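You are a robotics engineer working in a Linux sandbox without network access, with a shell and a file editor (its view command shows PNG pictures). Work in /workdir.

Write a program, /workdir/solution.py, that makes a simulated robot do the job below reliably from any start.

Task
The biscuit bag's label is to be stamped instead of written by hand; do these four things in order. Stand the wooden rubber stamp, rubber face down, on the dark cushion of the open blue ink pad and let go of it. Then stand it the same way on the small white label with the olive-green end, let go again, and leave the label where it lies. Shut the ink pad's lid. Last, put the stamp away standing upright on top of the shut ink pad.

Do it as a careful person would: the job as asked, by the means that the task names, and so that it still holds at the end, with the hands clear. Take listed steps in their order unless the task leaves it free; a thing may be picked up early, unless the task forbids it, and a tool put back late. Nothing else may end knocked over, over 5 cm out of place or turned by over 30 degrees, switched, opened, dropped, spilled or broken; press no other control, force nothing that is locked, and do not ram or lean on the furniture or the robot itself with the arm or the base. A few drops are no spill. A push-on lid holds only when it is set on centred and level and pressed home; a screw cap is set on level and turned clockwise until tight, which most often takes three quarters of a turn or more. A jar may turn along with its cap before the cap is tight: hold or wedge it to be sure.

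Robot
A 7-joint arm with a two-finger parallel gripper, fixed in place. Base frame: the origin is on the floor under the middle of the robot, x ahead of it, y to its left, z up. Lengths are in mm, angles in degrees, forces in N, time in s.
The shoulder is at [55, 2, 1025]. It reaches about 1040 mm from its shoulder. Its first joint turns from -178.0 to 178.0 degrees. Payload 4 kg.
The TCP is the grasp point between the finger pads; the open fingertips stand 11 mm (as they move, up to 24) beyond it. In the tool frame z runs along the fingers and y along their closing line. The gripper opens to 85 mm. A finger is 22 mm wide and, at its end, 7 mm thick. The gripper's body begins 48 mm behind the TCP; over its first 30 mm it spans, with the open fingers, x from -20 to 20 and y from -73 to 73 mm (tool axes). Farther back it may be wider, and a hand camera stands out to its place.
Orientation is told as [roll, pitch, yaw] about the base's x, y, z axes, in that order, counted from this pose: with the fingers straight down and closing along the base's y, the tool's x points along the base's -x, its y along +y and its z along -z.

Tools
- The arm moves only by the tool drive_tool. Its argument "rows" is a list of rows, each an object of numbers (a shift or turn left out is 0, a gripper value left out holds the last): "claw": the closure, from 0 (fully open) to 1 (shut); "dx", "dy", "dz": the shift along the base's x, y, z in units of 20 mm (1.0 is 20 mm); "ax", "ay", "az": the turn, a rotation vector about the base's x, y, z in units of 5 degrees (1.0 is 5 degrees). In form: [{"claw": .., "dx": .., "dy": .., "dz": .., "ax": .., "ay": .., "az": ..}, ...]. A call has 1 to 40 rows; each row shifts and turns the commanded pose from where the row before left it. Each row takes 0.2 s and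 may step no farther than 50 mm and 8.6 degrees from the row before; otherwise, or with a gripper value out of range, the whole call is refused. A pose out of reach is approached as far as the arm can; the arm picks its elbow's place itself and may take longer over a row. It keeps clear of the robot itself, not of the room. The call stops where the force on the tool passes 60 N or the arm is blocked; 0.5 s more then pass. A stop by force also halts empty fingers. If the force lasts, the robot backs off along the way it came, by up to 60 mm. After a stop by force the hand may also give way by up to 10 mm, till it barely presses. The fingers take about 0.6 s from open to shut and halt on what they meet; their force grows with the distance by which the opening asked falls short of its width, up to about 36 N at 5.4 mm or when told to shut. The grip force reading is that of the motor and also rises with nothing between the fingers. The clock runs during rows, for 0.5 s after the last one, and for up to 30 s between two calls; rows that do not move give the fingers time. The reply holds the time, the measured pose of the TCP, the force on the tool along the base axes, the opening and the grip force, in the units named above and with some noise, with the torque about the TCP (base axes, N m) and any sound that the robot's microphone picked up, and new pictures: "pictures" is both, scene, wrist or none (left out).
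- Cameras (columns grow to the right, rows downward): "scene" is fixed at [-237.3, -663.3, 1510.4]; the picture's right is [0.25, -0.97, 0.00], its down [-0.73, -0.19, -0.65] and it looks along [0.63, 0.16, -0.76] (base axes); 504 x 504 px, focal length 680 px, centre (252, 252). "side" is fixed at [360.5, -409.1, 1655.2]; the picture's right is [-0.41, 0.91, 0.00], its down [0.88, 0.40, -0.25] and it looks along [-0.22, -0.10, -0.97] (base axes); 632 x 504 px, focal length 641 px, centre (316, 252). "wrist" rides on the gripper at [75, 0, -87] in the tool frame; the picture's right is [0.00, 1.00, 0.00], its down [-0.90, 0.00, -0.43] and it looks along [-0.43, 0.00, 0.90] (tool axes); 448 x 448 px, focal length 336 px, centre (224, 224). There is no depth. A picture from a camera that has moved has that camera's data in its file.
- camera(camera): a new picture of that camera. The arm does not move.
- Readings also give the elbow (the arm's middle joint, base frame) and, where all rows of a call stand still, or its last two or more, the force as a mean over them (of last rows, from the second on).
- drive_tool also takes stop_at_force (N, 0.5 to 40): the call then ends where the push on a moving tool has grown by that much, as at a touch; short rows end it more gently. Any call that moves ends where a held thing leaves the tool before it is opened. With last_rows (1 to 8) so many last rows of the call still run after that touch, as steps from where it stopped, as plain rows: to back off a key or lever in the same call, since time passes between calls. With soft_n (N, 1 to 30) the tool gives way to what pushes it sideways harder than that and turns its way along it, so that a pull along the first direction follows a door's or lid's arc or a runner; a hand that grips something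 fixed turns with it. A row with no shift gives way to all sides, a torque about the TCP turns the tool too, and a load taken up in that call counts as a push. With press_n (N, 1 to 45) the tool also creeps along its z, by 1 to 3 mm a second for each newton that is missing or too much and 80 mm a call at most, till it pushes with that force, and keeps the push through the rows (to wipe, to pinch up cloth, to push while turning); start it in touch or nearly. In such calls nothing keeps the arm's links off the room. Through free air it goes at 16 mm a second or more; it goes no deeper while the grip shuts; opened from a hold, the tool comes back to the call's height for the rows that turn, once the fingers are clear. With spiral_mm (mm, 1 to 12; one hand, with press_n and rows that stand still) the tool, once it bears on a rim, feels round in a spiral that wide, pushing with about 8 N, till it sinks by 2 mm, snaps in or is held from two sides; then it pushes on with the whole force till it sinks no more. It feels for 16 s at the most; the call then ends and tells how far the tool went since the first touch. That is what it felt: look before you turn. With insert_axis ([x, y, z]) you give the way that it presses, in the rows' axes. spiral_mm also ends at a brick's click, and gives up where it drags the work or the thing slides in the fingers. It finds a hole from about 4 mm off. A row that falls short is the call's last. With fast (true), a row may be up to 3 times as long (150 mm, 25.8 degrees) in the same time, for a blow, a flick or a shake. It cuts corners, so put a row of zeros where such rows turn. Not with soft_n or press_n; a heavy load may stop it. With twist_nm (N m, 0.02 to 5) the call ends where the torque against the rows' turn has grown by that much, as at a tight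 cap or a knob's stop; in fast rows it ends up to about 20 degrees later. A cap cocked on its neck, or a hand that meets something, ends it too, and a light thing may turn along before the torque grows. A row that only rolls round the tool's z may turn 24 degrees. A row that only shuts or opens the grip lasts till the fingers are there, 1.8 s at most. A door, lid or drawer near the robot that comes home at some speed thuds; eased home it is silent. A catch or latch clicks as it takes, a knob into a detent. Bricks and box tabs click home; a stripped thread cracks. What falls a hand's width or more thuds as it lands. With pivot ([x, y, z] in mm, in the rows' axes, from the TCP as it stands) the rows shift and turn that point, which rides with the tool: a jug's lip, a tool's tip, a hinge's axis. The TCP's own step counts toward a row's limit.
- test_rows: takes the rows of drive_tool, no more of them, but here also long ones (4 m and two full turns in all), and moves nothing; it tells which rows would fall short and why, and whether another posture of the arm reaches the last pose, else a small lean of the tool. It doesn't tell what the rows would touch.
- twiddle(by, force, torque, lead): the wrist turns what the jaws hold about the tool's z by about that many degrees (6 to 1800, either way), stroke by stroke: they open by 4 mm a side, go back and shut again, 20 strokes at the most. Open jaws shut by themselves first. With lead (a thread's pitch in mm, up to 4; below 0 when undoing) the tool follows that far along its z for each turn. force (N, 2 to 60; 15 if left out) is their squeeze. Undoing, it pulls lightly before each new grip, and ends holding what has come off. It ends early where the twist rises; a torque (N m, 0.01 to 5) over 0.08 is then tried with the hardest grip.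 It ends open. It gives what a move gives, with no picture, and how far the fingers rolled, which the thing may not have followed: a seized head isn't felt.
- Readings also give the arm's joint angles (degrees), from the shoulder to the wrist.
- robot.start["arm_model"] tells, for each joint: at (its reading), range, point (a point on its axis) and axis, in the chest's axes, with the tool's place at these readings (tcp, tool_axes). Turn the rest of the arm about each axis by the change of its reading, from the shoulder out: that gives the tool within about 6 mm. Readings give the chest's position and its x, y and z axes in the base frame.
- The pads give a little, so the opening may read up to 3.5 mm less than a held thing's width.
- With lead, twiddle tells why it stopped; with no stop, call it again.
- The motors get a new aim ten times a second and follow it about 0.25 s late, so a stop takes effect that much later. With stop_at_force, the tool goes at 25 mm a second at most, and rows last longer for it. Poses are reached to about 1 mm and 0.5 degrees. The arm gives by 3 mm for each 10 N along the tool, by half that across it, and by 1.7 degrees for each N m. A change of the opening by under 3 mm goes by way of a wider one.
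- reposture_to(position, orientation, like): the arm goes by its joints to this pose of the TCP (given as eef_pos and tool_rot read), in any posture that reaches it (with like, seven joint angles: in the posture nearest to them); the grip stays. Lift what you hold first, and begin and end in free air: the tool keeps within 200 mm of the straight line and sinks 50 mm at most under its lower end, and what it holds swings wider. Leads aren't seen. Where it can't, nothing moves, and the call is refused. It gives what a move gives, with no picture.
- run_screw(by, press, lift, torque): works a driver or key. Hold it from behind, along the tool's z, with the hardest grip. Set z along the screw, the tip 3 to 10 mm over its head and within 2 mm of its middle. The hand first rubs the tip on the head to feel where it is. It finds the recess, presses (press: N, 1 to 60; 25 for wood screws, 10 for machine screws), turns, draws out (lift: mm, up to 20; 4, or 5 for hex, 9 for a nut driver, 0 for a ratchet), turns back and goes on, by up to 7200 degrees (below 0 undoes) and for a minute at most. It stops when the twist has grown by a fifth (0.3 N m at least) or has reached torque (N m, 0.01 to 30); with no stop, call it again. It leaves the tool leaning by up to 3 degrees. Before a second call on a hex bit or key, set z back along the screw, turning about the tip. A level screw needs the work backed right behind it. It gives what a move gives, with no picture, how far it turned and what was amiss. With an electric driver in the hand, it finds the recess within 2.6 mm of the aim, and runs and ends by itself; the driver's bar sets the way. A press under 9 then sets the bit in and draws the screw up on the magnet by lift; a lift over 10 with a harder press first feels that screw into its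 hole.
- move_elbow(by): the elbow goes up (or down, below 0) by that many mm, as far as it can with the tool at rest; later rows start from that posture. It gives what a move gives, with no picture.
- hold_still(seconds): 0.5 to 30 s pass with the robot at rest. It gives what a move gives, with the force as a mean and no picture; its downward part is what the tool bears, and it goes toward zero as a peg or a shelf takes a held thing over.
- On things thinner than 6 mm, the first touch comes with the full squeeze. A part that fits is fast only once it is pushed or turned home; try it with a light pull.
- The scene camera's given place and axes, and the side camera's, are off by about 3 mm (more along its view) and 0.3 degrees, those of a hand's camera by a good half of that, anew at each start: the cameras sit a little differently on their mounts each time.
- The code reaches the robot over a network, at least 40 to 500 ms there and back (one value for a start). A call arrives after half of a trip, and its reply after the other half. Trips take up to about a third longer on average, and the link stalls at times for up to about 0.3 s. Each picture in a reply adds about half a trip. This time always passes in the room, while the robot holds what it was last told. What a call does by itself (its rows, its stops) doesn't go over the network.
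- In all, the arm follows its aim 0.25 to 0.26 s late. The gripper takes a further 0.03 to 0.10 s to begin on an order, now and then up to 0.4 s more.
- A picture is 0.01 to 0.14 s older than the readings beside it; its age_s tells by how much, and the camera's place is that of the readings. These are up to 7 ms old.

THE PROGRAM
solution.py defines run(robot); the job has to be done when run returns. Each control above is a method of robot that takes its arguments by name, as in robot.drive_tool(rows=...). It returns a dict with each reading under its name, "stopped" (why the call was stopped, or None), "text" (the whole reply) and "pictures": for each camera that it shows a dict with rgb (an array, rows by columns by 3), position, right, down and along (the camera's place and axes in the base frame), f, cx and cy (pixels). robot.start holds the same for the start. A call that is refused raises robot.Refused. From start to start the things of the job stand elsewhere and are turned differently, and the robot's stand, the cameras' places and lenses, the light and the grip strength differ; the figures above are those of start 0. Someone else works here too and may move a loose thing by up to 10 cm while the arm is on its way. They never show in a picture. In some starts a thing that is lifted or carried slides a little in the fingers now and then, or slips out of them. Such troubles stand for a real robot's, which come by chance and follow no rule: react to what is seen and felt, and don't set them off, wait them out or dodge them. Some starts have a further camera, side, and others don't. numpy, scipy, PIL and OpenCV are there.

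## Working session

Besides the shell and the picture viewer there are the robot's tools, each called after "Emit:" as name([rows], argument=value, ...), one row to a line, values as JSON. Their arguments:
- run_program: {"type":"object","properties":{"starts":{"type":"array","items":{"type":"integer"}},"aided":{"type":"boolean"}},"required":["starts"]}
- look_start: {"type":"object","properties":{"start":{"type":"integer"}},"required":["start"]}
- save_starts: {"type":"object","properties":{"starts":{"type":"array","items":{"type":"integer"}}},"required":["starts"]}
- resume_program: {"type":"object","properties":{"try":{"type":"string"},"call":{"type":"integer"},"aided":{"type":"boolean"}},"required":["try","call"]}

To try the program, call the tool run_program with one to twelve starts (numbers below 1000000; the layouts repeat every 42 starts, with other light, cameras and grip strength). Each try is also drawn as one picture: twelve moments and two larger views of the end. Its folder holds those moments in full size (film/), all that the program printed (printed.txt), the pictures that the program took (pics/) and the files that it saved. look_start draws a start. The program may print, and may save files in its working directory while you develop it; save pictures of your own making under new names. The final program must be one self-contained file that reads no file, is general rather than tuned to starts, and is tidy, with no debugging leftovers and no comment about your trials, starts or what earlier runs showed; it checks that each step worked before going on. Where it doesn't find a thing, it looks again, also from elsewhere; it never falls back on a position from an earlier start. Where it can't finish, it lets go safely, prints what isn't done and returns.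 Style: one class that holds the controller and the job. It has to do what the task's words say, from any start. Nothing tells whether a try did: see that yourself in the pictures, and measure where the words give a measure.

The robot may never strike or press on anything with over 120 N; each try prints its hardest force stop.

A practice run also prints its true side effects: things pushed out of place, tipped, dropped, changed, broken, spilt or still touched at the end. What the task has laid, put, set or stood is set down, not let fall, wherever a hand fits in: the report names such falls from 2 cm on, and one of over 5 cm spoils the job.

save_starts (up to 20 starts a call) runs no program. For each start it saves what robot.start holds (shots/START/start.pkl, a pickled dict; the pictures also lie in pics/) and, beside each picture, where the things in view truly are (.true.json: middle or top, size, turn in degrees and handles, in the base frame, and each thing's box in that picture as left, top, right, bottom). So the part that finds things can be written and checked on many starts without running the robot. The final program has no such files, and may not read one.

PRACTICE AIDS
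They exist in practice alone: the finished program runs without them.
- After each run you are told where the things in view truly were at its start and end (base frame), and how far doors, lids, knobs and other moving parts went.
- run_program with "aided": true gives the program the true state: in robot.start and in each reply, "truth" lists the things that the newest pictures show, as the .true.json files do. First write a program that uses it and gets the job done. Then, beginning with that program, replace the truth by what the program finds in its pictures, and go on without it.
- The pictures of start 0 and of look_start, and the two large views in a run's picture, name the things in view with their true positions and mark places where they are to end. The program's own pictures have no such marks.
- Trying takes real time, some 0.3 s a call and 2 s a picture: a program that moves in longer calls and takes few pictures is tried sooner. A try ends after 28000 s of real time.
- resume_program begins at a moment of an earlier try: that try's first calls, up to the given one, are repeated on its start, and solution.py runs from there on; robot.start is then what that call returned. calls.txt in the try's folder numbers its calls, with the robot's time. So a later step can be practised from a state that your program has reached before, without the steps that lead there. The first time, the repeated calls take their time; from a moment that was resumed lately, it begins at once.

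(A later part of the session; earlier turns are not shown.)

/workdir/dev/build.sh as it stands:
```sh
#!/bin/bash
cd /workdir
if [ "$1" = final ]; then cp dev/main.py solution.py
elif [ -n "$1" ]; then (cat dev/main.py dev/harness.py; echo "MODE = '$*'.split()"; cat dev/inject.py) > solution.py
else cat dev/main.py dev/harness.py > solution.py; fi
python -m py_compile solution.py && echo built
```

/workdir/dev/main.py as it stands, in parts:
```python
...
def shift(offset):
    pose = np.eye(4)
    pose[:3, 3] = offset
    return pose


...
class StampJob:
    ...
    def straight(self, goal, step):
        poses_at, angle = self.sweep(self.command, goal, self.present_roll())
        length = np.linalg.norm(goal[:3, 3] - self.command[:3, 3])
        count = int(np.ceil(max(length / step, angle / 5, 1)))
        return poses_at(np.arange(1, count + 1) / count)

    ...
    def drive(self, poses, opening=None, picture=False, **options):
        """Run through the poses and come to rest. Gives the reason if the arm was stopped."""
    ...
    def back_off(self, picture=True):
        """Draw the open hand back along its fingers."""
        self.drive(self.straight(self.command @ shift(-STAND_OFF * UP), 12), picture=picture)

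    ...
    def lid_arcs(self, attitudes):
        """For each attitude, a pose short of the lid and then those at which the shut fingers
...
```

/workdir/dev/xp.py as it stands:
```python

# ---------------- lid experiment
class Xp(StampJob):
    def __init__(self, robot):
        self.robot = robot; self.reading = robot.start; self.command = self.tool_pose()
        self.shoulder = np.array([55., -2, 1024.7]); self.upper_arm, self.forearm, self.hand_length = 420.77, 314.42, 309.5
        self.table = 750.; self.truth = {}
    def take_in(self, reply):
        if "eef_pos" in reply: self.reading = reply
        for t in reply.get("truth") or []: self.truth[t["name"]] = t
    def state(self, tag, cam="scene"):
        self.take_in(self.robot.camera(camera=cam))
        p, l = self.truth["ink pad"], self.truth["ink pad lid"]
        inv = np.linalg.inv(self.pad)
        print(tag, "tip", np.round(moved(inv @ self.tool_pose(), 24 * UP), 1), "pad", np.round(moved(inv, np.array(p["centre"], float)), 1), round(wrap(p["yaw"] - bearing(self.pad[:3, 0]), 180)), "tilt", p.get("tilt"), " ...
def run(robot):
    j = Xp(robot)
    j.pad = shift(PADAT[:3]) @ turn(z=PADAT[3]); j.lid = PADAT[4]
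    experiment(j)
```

```bash
cd /workdir; cut -c1-240 runs/023_start279/log.txt | head -60
```

```text
 151.3 p1   >push_lid True
 151.3 p1    >raise_elbow
 155.8 p2    drive n=4 op=0  -> [ 323.1 -690.3  830. ] z[-0.24 -0.17 -0.96] roll -38 off 0.6/0.0 w=0.0 g=22.3 F=[0.5, 0.7, 0.9] j=[-62, 75, 2, 16, 14, 86, -38] 
 155.8 p2      spot pad ['wrist'] []
 155.8 p2    see pad False  
 155.8 p2    !!! MOVED ink pad [289.0, -581.0, 757.0] -> [364.0, -537.0, 757.0] 
 159.6 p3    drive n=8 op=None {'stop_at_force': 8} -> [ 313.4 -698.2  787.6] z[-0.24 -0.17 -0.96] roll -37 off 1.6/0.1 w=0.0 g=21.6 F=[-0.1, 0.1, 0.3] j=[-63, 78, 3, 18, 14, 82, -38] 
 159.6 p5    pad_gone True [('scene', 0, 0), ('wrist', 0, 0), ('side', 101, 129)]
 162.2 p5    drive n=5 op=None  -> [ 327.4 -688.4  845.4] z[-0.24 -0.17 -0.96] roll -38 off 1.6/0.0 w=0.0 g=21.9 F=[0.4, 0.5, 0.9] j=[-62, 76, 3, 12, 14, 90, -37] 
 162.2 p5   <push_lid broken off 1.9s
 162.2 p5   >find pad
 162.2 p7      spot pad ['scene', 'wrist', 'side'] [(0.9, 0.46, [368, -536, 750])]
 162.2 p7    >raise_elbow
 170.8 p8    drive n=12 op=85.0  -> [ 370.8 -481.9  917.9] z[ 0.   -0.41 -0.91] roll -41 off 1.0/0.1 w=85.2 g=0.0 F=[0.4, 0.0, -0.4] j=[-47, 31, 3, 95, 23, 38, -56] 
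 170.8 p8      spot pad ['wrist'] [(0.96, 1.0, [363, -538, 750]), (0.66, 1.0, [335, -589, 750])]
 170.8 p8    see pad True [ 362.7 -537.6  749.7] yaw 151.6 tilt 0.0 ERR [-1.3 -0.6 -0.3] -0.4 truetilt 0 lid 116
 170.8 p8   >push_lid
 170.8 p8    >plan_push
 170.8 p8    <plan_push (array([ 0.28,  0.08, -0.96]), 0) 5.5s
 181.6 p9    drive n=14 op=0  -> [ 302.1 -620.7  851.7] z[ 0.28  0.08 -0.96] roll 46 off 1.5/0.1 w=0.1 g=23.6 F=[0.0, 0.7, 0.3] j=[-88, 64, -36, 47, 15, 74, 37] 
 181.6 p9      spot pad ['wrist'] [(0.97, 0.95, [364, -536, 750])]
 181.6 p9    see pad True [ 364.2 -535.9  749.7] yaw 151.6 tilt 0.0 ERR [ 0.2  1.1 -0.3] -0.4 truetilt 0 lid 116
 184.5 p10   drive n=8 op=None {'stop_at_force': 8} -> [ 316.8 -616.   808. ] z[ 0.28  0.08 -0.96] roll 45 off 2.1/0.1 w=0.1 g=23.1 F=[-0.2, 1.0, -0.1] j=[-87, 66, -34, 50, 15, 68, 36] 
 184.5 p12   pad_gone False [('scene', 0, 109), ('wrist', 0, 105), ('side', 0, 102)]
 184.5 p12   !!! MOVED ink pad lid [337.0, -588.0, 788.0] -> [342.0, -578.0, 793.0] 97.7
 187.4 p13   drive n=5 op=None {'stop_at_force': 8} -> [ 328.7 -594.   829.4] z[ 0.28  0.08 -0.96] roll 43 off 2.0/0.1 w=0.1 g=23.9 F=[0.0, -0.1, 0.2] j=[-87, 62, -35, 55, 14, 66, 34] 
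 187.4 p15   pad_gone False [('scene', 0, 93), ('wrist', 0, 90), ('side', 0, 64)]
 187.4 p15   !!! MOVED ink pad lid [342.0, -578.0, 793.0] -> [365.0, -536.0, 765.0] -0.0
 194.1 p15   drive n=28 op=None {'stop_at_force': 8} -> [ 368.4 -522.5  791.9] z[ 0.28  0.08 -0.96] roll 38 off 10.7/0.1 w=0.1 g=23.5 F=[0.9, 0.0, 2.7] j=[-85, 59, -35, 73, 16, 52, 26] STOP in row 26: the force on the tool changed by as muc
 195.3 p15   drive n=2 op=None  -> [ 368.3 -522.1  806.1] z[ 0.28  0.08 -0.96] roll 38 off 0.9/0.0 w=0.1 g=23.3 F=[-0.2, 0.7, -0.2] j=[-85, 58, -35, 72, 15, 53, 26] 
 197.2 p15   drive n=5 op=None  -> [ 350.6 -526.8  864. ] z[ 0.28  0.08 -0.96] roll 39 off 0.9/0.0 w=0.1 g=23.7 F=[0.6, 0.7, -0.5] j=[-87, 53, -36, 70, 13, 60, 28] 
 197.2 p15  <push_lid pressed home 6.6s
 197.2 p15  >find pad
 197.2 p17     spot pad ['scene', 'wrist', 'side'] [(0.92, 0.74, [360, -542, 750]), (0.96, 0.38, [365, -530, 750])]
 202.2 p18   drive n=6 op=85.0  -> [ 314.2 -513.2  917.8] z[ 0.35 -0.2  -0.91] roll 41 off 1.4/0.2 w=84.8 g=0.1 F=[0.2, 0.0, -0.1] j=[-97, 37, -39, 94, 14, 37, 28] 
 202.2 p18     spot pad ['wrist'] [(0.99, 1.0, [364, -536, 750])]
 202.2 p18   see pad True [ 364.  -536.   749.7] yaw 151.0 tilt 0.0 ERR [-1.  -0.  -0.3] -0.0 truetilt 0 lid 1
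 202.2 p18  >transfer lid
 202.2 p18   >plan_transfer lid
 202.2 p18   <plan_transfer {'attitude': [[-0.73, 0.55, -0.4], [0.18, -0.41, -0.89]], 'depth': array([7.]), 'skew': np.int64(180)} 3.4s
 202.2 p18   >pick
 211.8 p19    drive n=22 op=58.0  -> [ 149.4 -766.4  869.9] z[ 0.18 -0.41 -0.89] roll -43 off 1.9/0.1 w=57.9 g=0.2 F=[0.2, 0.1, -0.3] j=[-91, 56, -10, 56, -2, 44, -42] 
 211.8 p19      loose 0.99
 211.8 p19      spot stamp ['wrist'] [(0.99, 1.0, [160, -792, 750])]
 211.8 p19    see stamp True [ 160.5 -791.9  750. ] yaw -8.0 tilt 3.5 ERR [ 0.8 -0.4 -2.1] 1.0 truetilt 4 
 215.6 p20    drive n=10 op=None {'stop_at_force': 6} -> [ 162.1 -790.4  816.9] z[ 0.18 -0.41 -0.89] roll -44 off 1.0/0.3 w=57.9 g=0.0 F=[0.6, -0.2, -0.5] j=[-89, 64, -9, 50, -2, 42, -42] 
 215.6 p20      loose 0.97
 215.6 p20      spot stamp ['wrist'] [(0.97, 1.0, [160, -793, 750])]
 215.6 p20    see stamp True [ 159.5 -792.6  750.2] yaw -8.6 tilt 5.0 ERR [ 0.9 -0.1 -1.9] 0.4 truetilt 4 
 217.0 p20    drive n=1 op=None {'stop_at_force': 6} -> [ 163.1 -788.8  817.6] z[ 0.18 -0.41 -0.89] roll -45 off 1.3/0.1 w=57.9 g=0.1 F=[0.2, -0.8, -0.5] j=[-89, 63, -9, 50, -2, 42, -42] 
 218.5 p20    drive n=2 op=38.0  -> [ 163.9 -789.   817.4] z[ 0.18 -0.41 -0.89] roll -45 off 0.8/0.1 w=38.1 g=0.0 F=[0.0, 0.1, 0.6] j=[-89, 63, -8, 50, -2, 42, -42] 
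 219.9 p20    drive n=2 op=0  -> [ 163.9 -789.3  819.6] z[ 0.18 -0.41 -0.89] roll -45 off 2.4/0.2 w=31.9 g=30.6 F=[0.0, 0.8, 2.4] j=[-89, 63, -8, 50, -2, 42, -42] 
 221.8 p21    drive n=5 op=None  -> [ 163.8 -789.   841.6] z[ 0.18 -0.41 -0.89] roll -45 off 0.9/0.1 w=30.3 g=30.4 F=[0.1, 0.4, 0.3] j=[-89, 62, -8, 49, -2, 44, -42] 
 221.8 p21      loose 0.97
 221.8 p21    held True [ 166.4 -798.1  772.9] yaw -9.5 tilt 5.4 ERR [-0.6 -0.6 -1.3] -0.5 truetilt 5 knob [0.4 0.5 8.8]
 221.8 p21   <pick True 1.6s
 221.8 p21   >place lid 180
 230.9 p22    drive n=33 op=None  -> [ 348.1 -593.   885.1] z[ 0.04 -0.36 -0.93] roll -90 off 1.3/0.3 w=30.3 g=31.0 F=[0.3, -0.3, -1.1] j=[-52, 43, 16, 79, -4, 40, -85] 
 230.9 p22      loose 0.95
 230.9 p22    held True [ 347.7 -596.8  816.4] yaw -29.3 tilt 0.5 ERR [-1.1 -1.1 -0.6] -1.3 truetilt 2 knob [ 0.9 -0.8  8.7]
```

View /workdir/runs/023_start279/film.png

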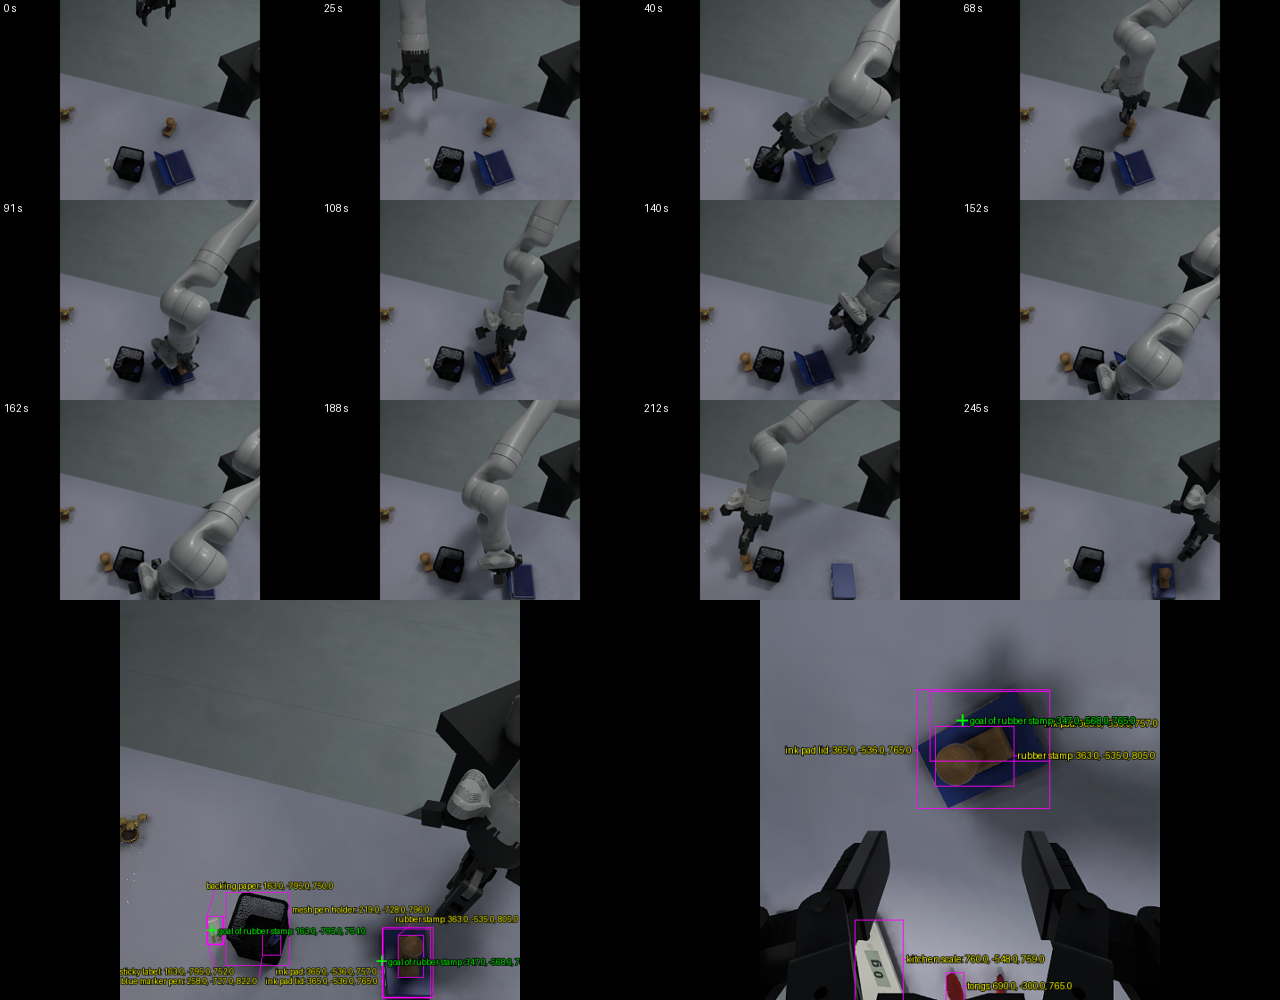

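```bash
cd /workdir; for r in 019 020; do echo == $r; cut -c1-220 runs/${r}_start279/printed.txt | head -50; tail -12 runs/${r}_start279/solution.py | cut -c1-200; done; ls runs | grep -v "^015" | tr '\n' ' '
```

```text
== 019
start tip [-47.  107.9  55.9] pad [-2.3 -0.8  7.3] 0 tilt 0 lid 115.2 F [-0.8, -0.3, -0.1]
down tip [-38.1 115.4  14.7] pad [-69.7 -55.7   7.3] -19 tilt 0 lid 115.3 F [0.4, 0.5, 0.2]
0 tip [-37.8 104.3  32.4] pad [-69.7 -55.7   7.3] -19 tilt 0 lid 115.3 F [0.3, 0.2, 0.7]
2 tip [-38.2  81.8  49.7] pad [-69.7 -55.7   7.3] -19 tilt 0 lid 115.3 F [-0.1, -0.1, 0.3]
4 tip [-37.8  69.1  57.7] pad [-69.7 -55.7   7.3] -19 tilt 0 lid 115.3 F [0.0, -0.6, -1.3]
6 tip [-37.8  56.1  63.5] pad [-69.7 -55.7   7.3] -19 tilt 0 lid 115.3 F [-0.7, 0.9, 0.5]
8 tip [-37.5  43.2  65.4] pad [-69.7 -55.7   7.3] -19 tilt 0 lid 115.3 F [-0.8, 0.3, 1.2]
10 tip [-38.   33.6  65.1] pad [-69.7 -55.7   7.3] -19 tilt 0 lid 115.3 F [0.8, -0.3, 0.0]
12 tip [-37.9  23.2  63.8] pad [-71.4 -58.    7.3] -20 tilt 0 lid 115.0 F [-0.7, -0.1, 1.3]
14 tip [-38.5  13.3  60.8] pad [-74.1 -66.5   7.3] -21 tilt 0 lid 113.7 F [0.1, 0.2, -0.6]
    j.pad = shift(PADAT[:3]) @ turn(z=PADAT[3]); j.lid = PADAT[4]
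    experiment(j)
PADAT = (286.6, -581.4, 749.7, 171.2, 116)
def experiment(j):
    att = j.command.copy(); att[:3, 3] = 0
    poses = shift(-38 * j.pad[:3, 0]) @ j.lid_arcs(att[None])[0][0]
    path = [*j.straight(poses[1], 6), *poses[2:]]
    j.state("start")
    n = len(path) - len(poses[2:])
    j.drive(path[:n], stop_at_force=8); j.state("down")
    for i in range(n, n + 16, 2):
        j.drive(path[i:i + 2], stop_at_force=8); j.state(i - n)
== 020
start tip [-47.  107.9  55.9] pad [-2.3 -0.8  7.3] 0 tilt 0 lid 115.2 F [-0.8, -0.3, -0.1]
0 tip [-45.9 108.6  53. ] pad [-2.3 -0.8  7.3] 0 tilt 0 lid 115.2 F [0.4, 0.5, 0.2]
    [-62.2, 75.2, 2.5, 16.6, 14.5, 85.7, -38.0] None
1 tip [-45.4 109.1  48. ] pad [-2.3 -0.8  7.3] 0 tilt 0 lid 115.2 F [1.0, -0.1, -0.1]
    [-62.2, 75.6, 2.5, 16.6, 14.4, 85.4, -38.0] None
2 tip [-44.4 110.   44.9] pad [-2.3 -0.8  7.3] 0 tilt 0 lid 115.2 F [0.3, 0.0, -0.6]
    [-62.3, 75.6, 2.5, 17.2, 14.4, 84.8, -38.1] None
3 tip [-44.2 111.5  41.1] pad [-2.3 -0.8  7.3] 0 tilt 0 lid 115.2 F [0.5, -0.3, -0.3]
    [-62.4, 76.0, 2.5, 16.9, 14.4, 84.6, -38.1] None
4 tip [-43.3 111.8  37. ] pad [-69.7 -55.7   7.3] -19 tilt 0 lid 115.3 F [0.0, 0.4, 0.0]
    [-62.5, 76.1, 2.5, 17.5, 14.4, 84.0, -38.2] None
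    j = Xp(robot)
    j.pad = shift(PADAT[:3]) @ turn(z=PADAT[3]); j.lid = PADAT[4]
    experiment(j)
PADAT = (286.6, -581.4, 749.7, 171.2, 116)
def experiment(j):
    att = j.command.copy(); att[:3, 3] = 0
    poses = shift(-38 * j.pad[:3, 0]) @ j.lid_arcs(att[None])[0][0]
    path = j.straight(poses[1], 4)
    j.state("start")
    for i, p in enumerate(path):
        j.drive([p], stop_at_force=8, picture=True); j.state(i); print("   ", j.reading["joint angles"], j.reading.get("sound"))
        if abs(j.truth["ink pad"]["centre"][0] - 289) > 20: break
004_start4 005_start4 006_start4 007_start4 008_start1 008_start4 008_start6 008_start9 009_start1 009_start21 009_start25 009_start29 009_start32 009_start38 009_start39 009_start41 010_start100 010_start101 010_start102 010_start103 010_start104 010_start107 010_start108 010_start110 010_start111 010_start112 011_start0 011_start111 011_start2 011_start3 011_start5 011_start7 012_start10 012_start11 012_start8 013_start12 013_start13 013_start14 013_start15 014_start14 014_start22 014_start30 014_start31 014_start33 014_start34 014_start35 014_start36 014_start37 014_start40 016_start153 016_start237 016_start69 017_start153 017_start237 017_start33333 018_start153 018_start195 018_start279 018_start33333 019_start279 020_start279 021_start195 022_start195 022_start279 022_start33333 023_start279 
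```

```bash
cd /workdir; cat dev/main.py dev/xp.py > solution.py; cat >> solution.py <<'EOF'
PADAT = (286.6, -581.4, 749.7, 171.2, 116)
def experiment(j):
    att = j.command.copy(); att[:3, 3] = 0
    poses = shift(-38 * j.pad[:3, 0]) @ j.lid_arcs(att[None])[0][0]
    j.state("start")
    j.drive(j.straight(poses[1], 6), stop_at_force=8); j.state("down")
    j.back_off(picture=False); j.robot.hold_still(seconds=10); j.state("end")
EOF
```

```text
(no output)
```

Emit:
resume_program(try="runs/018_start279", call=39, aided=true)

```text
start 279: the program ran to its end; ended at 167 s after 6 calls; force stops 0; side effects: none; picture: runs/024_start279/film.png
truly, at the start (base frame, mm): rubber stamp middle [146.0, -538.0, 789.0], turned 123.0 degrees; ink pad middle [289.0, -581.0, 757.0], turned 171.0 degrees; sticky label middle [161.0, -793.0, 752.0], turned 172.0 degrees; ink pad lid middle [280.0, -638.0, 788.0], turned to 115.1 degrees (shut 0.0, open 180.0)
truly, at the end (base frame, mm): rubber stamp middle [162.0, -792.0, 791.0], turned 171.0 degrees; ink pad middle [364.0, -537.0, 757.0], turned 152.0 degrees; ink pad lid middle [337.0, -588.0, 788.0], turned to 115.3 degrees (shut 0.0, open 180.0); blue marker pen middle [258.0, -727.0, 822.0], turned -102.0 degrees; blue marker cap middle [247.0, -738.0, 768.0], turned -102.0 degrees; mesh pen holder middle [219.0, -728.0, 796.0], turned -131.0 degrees
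truly, parts that move: ink pad lid turns from 0 (shut) to 180 (open) degrees: 115.1 at the start, 115.1 to 115.3 on the way, 115.3 at the end
start tip [-47.  107.9  55.9] pad [-2.3 -0.8  7.3] 0 tilt 0 lid 115.2 F [-0.8, -0.3, -0.1]
down tip [-38.3 115.6  15.1] pad [-69.7 -55.7   7.3] -19 tilt 0 lid 115.3 F [0.4, 0.5, 0.2]
end tip [-50.8 104.1  72.1] pad [-69.7 -55.7   7.3] -19 tilt 0 lid 115.3 F [0.3, 0.2, 0.6]
```

```bash
cd /workdir; dev/build.sh
```

```text
built
```

Emit:
run_program(starts=[840,841,842,843,844,845,846,847,848,849,850,851], aided=true)

```text
start 840: the program ran to its end; ended at 318 s after 89 calls; force stops 0; side effects: none; picture: runs/025_start840/film.png
truly, at the start (base frame, mm): rubber stamp middle [117.0, -543.0, 789.0], turned -92.0 degrees; ink pad middle [430.0, -583.0, 757.0], turned -22.0 degrees; sticky label middle [143.0, -717.0, 752.0], turned -125.0 degrees; ink pad lid middle [451.0, -530.0, 788.0], turned to 115.1 degrees (shut 0.0, open 180.0)
truly, at the end (base frame, mm): rubber stamp middle [429.0, -587.0, 805.0], turned -22.0 degrees; ink pad middle [430.0, -586.0, 757.0], turned -22.0 degrees; sticky label middle [141.0, -715.0, 752.0], turned -125.0 degrees; ink pad lid middle [430.0, -586.0, 765.0], turned to -0.0 degrees (shut 0.0, open 180.0); kitchen scale tare button middle [659.0, -533.0, 769.0], slid to -0.0 (shut 0.0, open 2.0); kitchen scale middle [760.0, -548.0, 759.0], turned -131.0 degrees; tongs middle [690.0, -300.0, 765.0], turned -129.0 degrees; blue marker pen middle [146.0, -839.0, 822.0], turned -102.0 degrees
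truly, parts that move: ink pad lid turns from 0 (shut) to 180 (open) degrees: 115.1 at the start, -0 to 115.2 on the way, -0 at the end; kitchen scale tare button slides from 0 (shut) to 2 (open) mm: -0 at the start, -0 to -0 on the way, -0 at the end
Done: find the ink pad, the label and the stamp.
Done: stand the stamp on the cushion.
Done: stand the stamp on the label.
Done: shut the lid.
Done: stand the stamp on the shut ink pad.

start 841: the program ran to its end; ended at 239 s after 62 calls; force stops 0; side effects: none; picture: runs/025_start841/film.png
truly, at the start (base frame, mm): rubber stamp middle [60.0, -482.0, 789.0], turned -26.0 degrees; ink pad middle [384.0, -805.0, 757.0], turned -42.0 degrees; sticky label middle [63.0, -706.0, 752.0], turned 76.0 degrees; ink pad lid middle [422.0, -763.0, 788.0], turned to 115.1 degrees (shut 0.0, open 180.0); backing paper middle [63.0, -706.0, 750.0], turned 76.0 degrees
truly, at the end (base frame, mm): rubber stamp middle [382.0, -809.0, 805.0], turned -40.0 degrees; ink pad middle [382.0, -808.0, 757.0], turned -42.0 degrees; sticky label middle [63.0, -706.0, 752.0], turned 76.0 degrees; ink pad lid middle [382.0, -808.0, 765.0], turned to -0.0 degrees (shut 0.0, open 180.0); blue marker pen middle [207.0, -778.0, 822.0], turned -102.0 degrees; mesh pen holder middle [168.0, -779.0, 796.0], turned -131.0 degrees; kitchen scale tare button middle [624.0, -568.0, 769.0], slid to -0.0 (shut 0.0, open 2.0); kitchen scale middle [725.0, -583.0, 759.0], turned -131.0 degrees
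truly, parts that move: ink pad lid turns from 0 (shut) to 180 (open) degrees: 115.1 at the start, -0 to 115.2 on the way, -0 at the end; kitchen scale tare button slides from 0 (shut) to 2 (open) mm: -0 at the start, -0 to -0 on the way, -0 at the end
Done: find the ink pad, the label and the stamp.
Done: stand the stamp on the cushion.
Done: stand the stamp on the label.
Done: shut the lid.
Done: stand the stamp on the shut ink pad.

start 842: the program ran to its end; ended at 246 s after 67 calls; force stops 0; side effects: stamp tipped; picture: runs/025_start842/film.png
truly, at the start (base frame, mm): rubber stamp middle [43.0, -477.0, 789.0], turned -121.0 degrees; ink pad middle [342.0, -538.0, 757.0], turned -73.0 degrees; sticky label middle [-5.0, -725.0, 752.0], turned -171.0 degrees; ink pad lid middle [397.0, -521.0, 788.0], turned to 115.1 degrees (shut 0.0, open 180.0); blue marker pen middle [190.0, -725.0, 822.0], turned -102.0 degrees; mesh pen holder middle [151.0, -725.0, 796.0], turned -131.0 degrees; blue marker cap middle [179.0, -736.0, 768.0], turned -102.0 degrees; backing paper middle [-5.0, -725.0, 750.0], turned -171.0 degrees
truly, at the end (base frame, mm): rubber stamp middle [117.0, -516.0, 766.0], turned -137.0 degrees; ink pad middle [341.0, -539.0, 757.0], turned -74.0 degrees; sticky label middle [-5.0, -725.0, 752.0], turned -171.0 degrees; ink pad lid middle [341.0, -539.0, 765.0], turned to -0.0 degrees (shut 0.0, open 180.0); kitchen scale tare button middle [589.0, -533.0, 769.0], slid to -0.0 (shut 0.0, open 2.0); tongs middle [619.0, -300.0, 765.0], turned -129.0 degrees; kitchen scale middle [690.0, -548.0, 759.0], turned -131.0 degrees; pillow biscuit middle [731.0, -348.0, 759.0], turned -20.0 degrees; pillow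 biscuit middle [747.0, -366.0, 759.0], turned -52.0 degrees; pillow biscuit middle [748.0, -331.0, 759.0], turned -72.0 degrees; blue marker pen middle [190.0, -725.0, 822.0], turned -102.0 degrees; pillow biscuit middle [771.0, -384.0, 759.0], turned -85.0 degrees; pillow biscuit middle [765.0, -344.0, 759.0], turned -10.0 degrees; pillow biscuit middle [764.0, -307.0, 759.0], turned -46.0 degrees; pillow biscuit dish middle [774.0, -336.0, 764.0], turned -130.0 degrees; pillow biscuit middle [783.0, -362.0, 759.0], turned 30.0 degrees
truly, parts that move: ink pad lid turns from 0 (shut) to 180 (open) degrees: 115.1 at the start, -0 to 115.2 on the way, -0 at the end; kitchen scale tare button slides from 0 (shut) to 2 (open) mm: -0 at the start, -0 to -0 on the way, -0 at the end
Done: find the ink pad, the label and the stamp.
Done: stand the stamp on the cushion.
Done: stand the stamp on the label.
Done: shut the lid.
The stamp has left the fingers.
Stopped: there is no clear way to bring the stamp to the lid. Not done: stand the stamp on the shut ink pad.

start 843: the program ran to its end; ended at 229 s after 62 calls; force stops 0; side effects: none; picture: runs/025_start843/film.png
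truly, at the start (base frame, mm): rubber stamp middle [469.0, -374.0, 789.0], turned 94.0 degrees; ink pad middle [390.0, -224.0, 757.0], turned -103.0 degrees; sticky label middle [494.0, -563.0, 752.0], turned 66.0 degrees; ink pad lid middle [446.0, -237.0, 788.0], turned to 115.1 degrees (shut 0.0, open 180.0); tongs middle [650.0, 225.0, 765.0], turned -84.0 degrees; kitchen scale tare button middle [793.0, 39.0, 769.0], slid to -0.0 (shut 0.0, open 2.0); pillow biscuit middle [758.0, 323.0, 759.0], turned -1.0 degrees; kitchen scale middle [875.0, 100.0, 759.0], turned -86.0 degrees; pillow biscuit dish middle [785.0, 310.0, 764.0], turned -85.0 degrees
truly, at the end (base frame, mm): rubber stamp middle [389.0, -222.0, 805.0], turned 76.0 degrees; ink pad middle [388.0, -223.0, 757.0], turned -103.0 degrees; sticky label middle [494.0, -563.0, 752.0], turned 67.0 degrees; ink pad lid middle [388.0, -223.0, 765.0], turned to -0.0 degrees (shut 0.0, open 180.0); backing paper middle [494.0, -563.0, 750.0], turned 67.0 degrees; blue marker pen middle [646.0, -547.0, 822.0], turned -57.0 degrees
truly, parts that move: ink pad lid turns from 0 (shut) to 180 (open) degrees: 115.1 at the start, -0 to 115.2 on the way, -0 at the end; kitchen scale tare button slides from 0 (shut) to 2 (open) mm: -0 at the start, -0 to -0 on the way, -0 at the end
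Done: find the ink pad, the label and the stamp.
Done: stand the stamp on the cushion.
Done: stand the stamp on the label.
Done: shut the lid.
Done: stand the stamp on the shut ink pad.

start 844: the program ran to its end; ended at 203 s after 60 calls; force stops 0; side effects: none; picture: runs/025_start844/film.png
truly, at the start (base frame, mm): rubber stamp middle [62.0, -466.0, 789.0], turned -65.0 degrees; ink pad middle [238.0, -432.0, 757.0], turned -52.0 degrees; sticky label middle [15.0, -644.0, 752.0], turned 21.0 degrees; ink pad lid middle [283.0, -396.0, 788.0], turned to 115.1 degrees (shut 0.0, open 180.0); tongs middle [584.0, -265.0, 765.0], turned -129.0 degrees; kitchen scale tare button middle [553.0, -498.0, 769.0], slid to -0.0 (shut 0.0, open 2.0); pillow biscuit middle [695.0, -312.0, 759.0], turned -20.0 degrees; pillow biscuit middle [713.0, -295.0, 759.0], turned -72.0 degrees; pillow biscuit middle [711.0, -330.0, 759.0], turned -52.0 degrees; pillow biscuit middle [729.0, -272.0, 759.0], turned -46.0 degrees; pillow biscuit middle [729.0, -309.0, 759.0], turned -10.0 degrees; pillow biscuit dish middle [739.0, -300.0, 764.0], turned -130.0 degrees; pillow biscuit middle [745.0, -256.0, 759.0], turned -15.0 degrees; pillow biscuit middle [746.0, -292.0, 759.0], turned -13.0 degrees; pillow biscuit middle [735.0, -348.0, 759.0], turned -85.0 degrees
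truly, at the end (base frame, mm): rubber stamp middle [236.0, -434.0, 805.0], turned -62.0 degrees; ink pad middle [236.0, -433.0, 757.0], turned -52.0 degrees; sticky label middle [15.0, -644.0, 752.0], turned 21.0 degrees; ink pad lid middle [236.0, -433.0, 765.0], turned to -0.0 degrees (shut 0.0, open 180.0); blue marker pen middle [103.0, -741.0, 822.0], turned -102.0 degrees; backing paper middle [15.0, -644.0, 750.0], turned 21.0 degrees; mesh pen holder middle [64.0, -742.0, 796.0], turned -131.0 degrees; blue marker cap middle [92.0, -752.0, 768.0], turned -102.0 degrees; kitchen scale tare button middle [553.0, -498.0, 769.0], slid to -0.0 (shut 0.0, open 2.0)
truly, parts that move: ink pad lid turns from 0 (shut) to 180 (open) degrees: 115.1 at the start, -0 to 115.2 on the way, -0 at the end; kitchen scale tare button slides from 0 (shut) to 2 (open) mm: -0 at the start, -0 to -0 on the way, -0 at the end
Done: find the ink pad, the label and the stamp.
Done: stand the stamp on the cushion.
Done: stand the stamp on the label.
Done: shut the lid.
Done: stand the stamp on the shut ink pad.

start 845: the program ran to its end; ended at 205 s after 60 calls; force stops 0; side effects: none; picture: runs/025_start845/film.png
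truly, at the start (base frame, mm): rubber stamp middle [70.0, -541.0, 789.0], turned 83.0 degrees; ink pad middle [367.0, -566.0, 757.0], turned 100.0 degrees; sticky label middle [46.0, -688.0, 752.0], turned -133.0 degrees; ink pad lid middle [311.0, -576.0, 788.0], turned to 115.1 degrees (shut 0.0, open 180.0); tongs middle [619.0, -300.0, 765.0], turned -129.0 degrees; pillow biscuit middle [731.0, -348.0, 759.0], turned -20.0 degrees; kitchen scale tare button middle [589.0, -533.0, 769.0], slid to -0.0 (shut 0.0, open 2.0); pillow biscuit middle [748.0, -331.0, 759.0], turned -72.0 degrees; pillow biscuit middle [764.0, -307.0, 759.0], turned -46.0 degrees; pillow biscuit middle [747.0, -366.0, 759.0], turned -52.0 degrees; pillow biscuit middle [765.0, -344.0, 759.0], turned -10.0 degrees; pillow biscuit middle [781.0, -292.0, 759.0], turned -15.0 degrees; pillow biscuit dish middle [774.0, -336.0, 764.0], turned -130.0 degrees; pillow biscuit middle [781.0, -328.0, 759.0], turned -13.0 degrees
truly, at the end (base frame, mm): rubber stamp middle [369.0, -565.0, 805.0], turned 99.0 degrees; ink pad middle [370.0, -566.0, 757.0], turned 99.0 degrees; sticky label middle [46.0, -688.0, 752.0], turned -133.0 degrees; ink pad lid middle [370.0, -566.0, 765.0], turned to -0.0 degrees (shut 0.0, open 180.0); kitchen scale tare button middle [589.0, -533.0, 769.0], slid to -0.0 (shut 0.0, open 2.0); blue marker pen middle [89.0, -825.0, 822.0], turned -102.0 degrees; backing paper middle [46.0, -688.0, 750.0], turned -133.0 degrees; kitchen scale middle [690.0, -548.0, 759.0], turned -131.0 degrees; blue marker cap middle [78.0, -836.0, 768.0], turned -102.0 degrees; mesh pen holder middle [51.0, -826.0, 796.0], turned -131.0 degrees; tongs middle [619.0, -300.0,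 765.0], turned -129.0 degrees
truly, parts that move: ink pad lid turns from 0 (shut) to 180 (open) degrees: 115.1 at the start, -0 to 115.2 on the way, -0 at the end; kitchen scale tare button slides from 0 (shut) to 2 (open) mm: -0 at the start, -0 to -0 on the way, -0 at the end
Done: find the ink pad, the label and the stamp.
Done: stand the stamp on the cushion.
Done: stand the stamp on the label.
Done: shut the lid.
Done: stand the stamp on the shut ink pad.

start 846: the program ran to its end; ended at 208 s after 60 calls; force stops 0; side effects: none; picture: runs/025_start846/film.png
truly, at the start (base frame, mm): rubber stamp middle [21.0, -473.0, 789.0], turned -168.0 degrees; ink pad middle [89.0, -554.0, 757.0], turned 136.0 degrees; sticky label middle [51.0, -718.0, 752.0], turned 22.0 degrees; ink pad lid middle [49.0, -595.0, 788.0], turned to 115.1 degrees (shut 0.0, open 180.0); blue marker pen middle [154.0, -761.0, 822.0], turned -102.0 degrees; mesh pen holder middle [115.0, -762.0, 796.0], turned -131.0 degrees; backing paper middle [51.0, -718.0, 750.0], turned 22.0 degrees; blue marker cap middle [143.0, -772.0, 768.0], turned -102.0 degrees
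truly, at the end (base frame, mm): rubber stamp middle [91.0, -552.0, 805.0], turned 125.0 degrees; ink pad middle [90.0, -553.0, 757.0], turned 135.0 degrees; sticky label middle [51.0, -718.0, 752.0], turned 22.0 degrees; ink pad lid middle [90.0, -553.0, 765.0], turned to -0.0 degrees (shut 0.0, open 180.0); blue marker pen middle [154.0, -761.0, 822.0], turned -102.0 degrees; backing paper middle [51.0, -718.0, 750.0], turned 22.0 degrees; mesh pen holder middle [115.0, -762.0, 796.0], turned -131.0 degrees; blue marker cap middle [143.0, -772.0, 768.0], turned -102.0 degrees
truly, parts that move: ink pad lid turns from 0 (shut) to 180 (open) degrees: 115.1 at the start, -0 to 115.2 on the way, -0 at the end
Done: find the ink pad, the label and the stamp.
Done: stand the stamp on the cushion.
Done: stand the stamp on the label.
Done: shut the lid.
Done: stand the stamp on the shut ink pad.

start 847: the program ran to its end; ended at 198 s after 60 calls; force stops 0; side effects: none; picture: runs/025_start847/film.png
truly, at the start (base frame, mm): rubber stamp middle [423.0, -333.0, 789.0], turned -85.0 degrees; ink pad middle [573.0, -262.0, 757.0], turned -19.0 degrees; sticky label middle [461.0, -509.0, 752.0], turned 97.0 degrees; ink pad lid middle [592.0, -208.0, 788.0], turned to 115.1 degrees (shut 0.0, open 180.0); backing paper middle [461.0, -509.0, 750.0], turned 97.0 degrees; blue marker pen middle [596.0, -552.0, 822.0], turned -57.0 degrees; mesh pen holder middle [570.0, -580.0, 796.0], turned -86.0 degrees
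truly, at the end (base frame, mm): rubber stamp middle [573.0, -269.0, 805.0], turned -18.0 degrees; ink pad middle [572.0, -267.0, 757.0], turned -18.0 degrees; sticky label middle [461.0, -509.0, 752.0], turned 97.0 degrees; ink pad lid middle [572.0, -267.0, 765.0], turned to -0.0 degrees (shut 0.0, open 180.0); blue marker pen middle [596.0, -552.0, 822.0], turned -57.0 degrees; backing paper middle [461.0, -509.0, 750.0], turned 97.0 degrees; mesh pen holder middle [570.0, -580.0, 796.0], turned -86.0 degrees; blue marker cap middle [596.0, -568.0, 768.0], turned -57.0 degrees
truly, parts that move: ink pad lid turns from 0 (shut) to 180 (open) degrees: 115.1 at the start, -0 to 115.2 on the way, -0 at the end
Done: find the ink pad, the label and the stamp.
Done: stand the stamp on the cushion.
Done: stand the stamp on the label.
Done: shut the lid.
Done: stand the stamp on the shut ink pad.

start 848: the program ran to its end; ended at 212 s after 62 calls; force stops 0; side effects: none; picture: runs/025_start848/film.png
truly, at the start (base frame, mm): rubber stamp middle [64.0, -524.0, 789.0], turned 158.0 degrees; ink pad middle [251.0, -403.0, 757.0], turned 2.0 degrees; sticky label middle [-8.0, -735.0, 752.0], turned 164.0 degrees; ink pad lid middle [249.0, -346.0, 788.0], turned to 115.1 degrees (shut 0.0, open 180.0); tongs middle [619.0, -300.0, 765.0], turned -129.0 degrees; pillow biscuit middle [731.0, -348.0, 759.0], turned -20.0 degrees; pillow biscuit middle [748.0, -331.0, 759.0], turned -72.0 degrees; kitchen scale tare button middle [589.0, -533.0, 769.0], slid to -0.0 (shut 0.0, open 2.0); pillow biscuit middle [747.0, -366.0, 759.0], turned -52.0 degrees; pillow biscuit middle [764.0, -307.0, 759.0], turned -46.0 degrees; pillow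 biscuit middle [765.0, -344.0, 759.0], turned -10.0 degrees; pillow biscuit middle [781.0, -292.0, 759.0], turned -15.0 degrees; pillow biscuit dish middle [774.0, -336.0, 764.0], turned -130.0 degrees; pillow biscuit middle [781.0, -328.0, 759.0], turned -13.0 degrees; pillow biscuit middle [771.0, -384.0, 759.0], turned -85.0 degrees; pillow biscuit middle [783.0, -362.0, 759.0], turned 30.0 degrees
truly, at the end (base frame, mm): rubber stamp middle [250.0, -404.0, 805.0], turned -179.0 degrees; ink pad middle [251.0, -406.0, 757.0], turned 2.0 degrees; sticky label middle [-8.0, -735.0, 752.0], turned 164.0 degrees; ink pad lid middle [251.0, -406.0, 765.0], turned to -0.0 degrees (shut 0.0, open 180.0); blue marker pen middle [152.0, -763.0, 822.0], turned -102.0 degrees; mesh pen holder middle [113.0, -764.0, 796.0], turned -131.0 degrees; blue marker cap middle [141.0, -774.0, 768.0], turned -102.0 degrees; backing paper middle [-8.0, -735.0, 750.0], turned 164.0 degrees
truly, parts that move: ink pad lid turns from 0 (shut) to 180 (open) degrees: 115.1 at the start, -0 to 115.2 on the way, -0 at the end; kitchen scale tare button slides from 0 (shut) to 2 (open) mm: -0 at the start, -0 to -0 on the way, -0 at the end
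Done: find the ink pad, the label and the stamp.
Done: stand the stamp on the cushion.
Done: stand the stamp on the label.
Done: shut the lid.
Done: stand the stamp on the shut ink pad.

start 849: the program ran to its end; ended at 189 s after 62 calls; force stops 0; side effects: none; picture: runs/025_start849/film.png
truly, at the start (base frame, mm): rubber stamp middle [142.0, -586.0, 789.0], turned 33.0 degrees; ink pad middle [273.0, -706.0, 757.0], turned -47.0 degrees; sticky label middle [170.0, -846.0, 752.0], turned 78.0 degrees; ink pad lid middle [316.0, -667.0, 788.0], turned to 115.1 degrees (shut 0.0, open 180.0)
truly, at the end (base frame, mm): rubber stamp middle [271.0, -707.0, 805.0], turned -47.0 degrees; ink pad middle [272.0, -708.0, 757.0], turned -47.0 degrees; sticky label middle [170.0, -846.0, 752.0], turned 78.0 degrees; ink pad lid middle [272.0, -708.0, 765.0], turned to -0.0 degrees (shut 0.0, open 180.0); backing paper middle [170.0, -846.0, 750.0], turned 78.0 degrees; blue marker pen middle [105.0, -880.0, 822.0], turned -102.0 degrees; mesh pen holder middle [67.0, -881.0, 796.0], turned -131.0 degrees; blue marker cap middle [94.0, -891.0, 768.0], turned -102.0 degrees; kitchen scale tare button middle [624.0, -568.0, 769.0], slid to -0.0 (shut 0.0, open 2.0)
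truly, parts that move: ink pad lid turns from 0 (shut) to 180 (open) degrees: 115.1 at the start, -0 to 115.2 on the way, -0 at the end; kitchen scale tare button slides from 0 (shut) to 2 (open) mm: -0 at the start, -0 to -0 on the way, -0 at the end
Done: find the ink pad, the label and the stamp.
Done: stand the stamp on the cushion.
Done: stand the stamp on the label.
Done: shut the lid.
Done: stand the stamp on the shut ink pad.

start 850: the program ran to its end; ended at 340 s after 85 calls; force stops 0; side effects: stamp tipped; picture: runs/025_start850/film.png
truly, at the start (base frame, mm): rubber stamp middle [381.0, -356.0, 789.0], turned 64.0 degrees; ink pad middle [659.0, -108.0, 757.0], turned 66.0 degrees; sticky label middle [499.0, -584.0, 752.0], turned -152.0 degrees; ink pad lid middle [607.0, -84.0, 788.0], turned to 115.1 degrees (shut 0.0, open 180.0); backing paper middle [499.0, -584.0, 750.0], turned -152.0 degrees; blue marker pen middle [646.0, -519.0, 822.0], turned -57.0 degrees; mesh pen holder middle [620.0, -546.0, 796.0], turned -86.0 degrees; blue marker cap middle [646.0, -534.0, 768.0], turned -57.0 degrees; pillow biscuit middle [459.0, -729.0, 755.0], turned -69.0 degrees
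truly, at the end (base frame, mm): rubber stamp middle [510.0, -212.0, 766.0], turned 60.0 degrees; ink pad middle [659.0, -108.0, 757.0], turned 66.0 degrees; sticky label middle [499.0, -584.0, 752.0], turned -152.0 degrees; ink pad lid middle [607.0, -84.0, 788.0], turned to 115.1 degrees (shut 0.0, open 180.0); kitchen scale tare button middle [793.0, 39.0, 769.0], slid to -0.0 (shut 0.0, open 2.0); blue marker pen middle [646.0, -519.0, 822.0], turned -57.0 degrees; blue marker cap middle [646.0, -534.0, 768.0], turned -57.0 degrees; mesh pen holder middle [620.0, -546.0, 796.0], turned -86.0 degrees; kitchen scale middle [875.0, 100.0, 759.0], turned -86.0 degrees
truly, parts that move: ink pad lid turns from 0 (shut) to 180 (open) degrees: 115.1 at the start, 115.1 to 115.1 on the way, 115.1 at the end; kitchen scale tare button slides from 0 (shut) to 2 (open) mm: -0 at the start, -0 to -0 on the way, -0 at the end
Done: find the ink pad, the label and the stamp.
The stamp has left the fingers.
Stopped: the stamp would not stand on the cushion. Not done: stand the stamp on the cushion; stand the stamp on the label; shut the lid; stand the stamp on the shut ink pad.

start 851: the program ran to its end; ended at 206 s after 62 calls; force stops 0; side effects: none; picture: runs/025_start851/film.png
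truly, at the start (base frame, mm): rubber stamp middle [30.0, -447.0, 789.0], turned 114.0 degrees; ink pad middle [342.0, -549.0, 757.0], turned -29.0 degrees; sticky label middle [7.0, -711.0, 752.0], turned 104.0 degrees; ink pad lid middle [369.0, -499.0, 788.0], turned to 115.1 degrees (shut 0.0, open 180.0); backing paper middle [7.0, -711.0, 750.0], turned 104.0 degrees
truly, at the end (base frame, mm): rubber stamp middle [341.0, -549.0, 805.0], turned 151.0 degrees; ink pad middle [342.0, -551.0, 757.0], turned -29.0 degrees; sticky label middle [7.0, -711.0, 752.0], turned 104.0 degrees; ink pad lid middle [342.0, -551.0, 765.0], turned to -0.0 degrees (shut 0.0, open 180.0); blue marker pen middle [156.0, -758.0, 822.0], turned -102.0 degrees; kitchen scale tare button middle [589.0, -533.0, 769.0], slid to -0.0 (shut 0.0, open 2.0); mesh pen holder middle [118.0, -759.0, 796.0], turned -131.0 degrees; blue marker cap middle [145.0, -769.0, 768.0], turned -102.0 degrees; backing paper middle [7.0, -711.0, 750.0], turned 104.0 degrees; kitchen scale middle [690.0, -548.0, 759.0], turned -131.0 degrees; tongs middle [619.0, -300.0, 765.0], turned -129.0 degrees
truly, parts that move: ink pad lid turns from 0 (shut) to 180 (open) degrees: 115.1 at the start, -0 to 115.2 on the way, -0 at the end; kitchen scale tare button slides from 0 (shut) to 2 (open) mm: -0 at the start, -0 to -0 on the way, -0 at the end
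Done: find the ink pad, the label and the stamp.
Done: stand the stamp on the cushion.
Done: stand the stamp on the label.
Done: shut the lid.
Done: stand the stamp on the shut ink pad.
```

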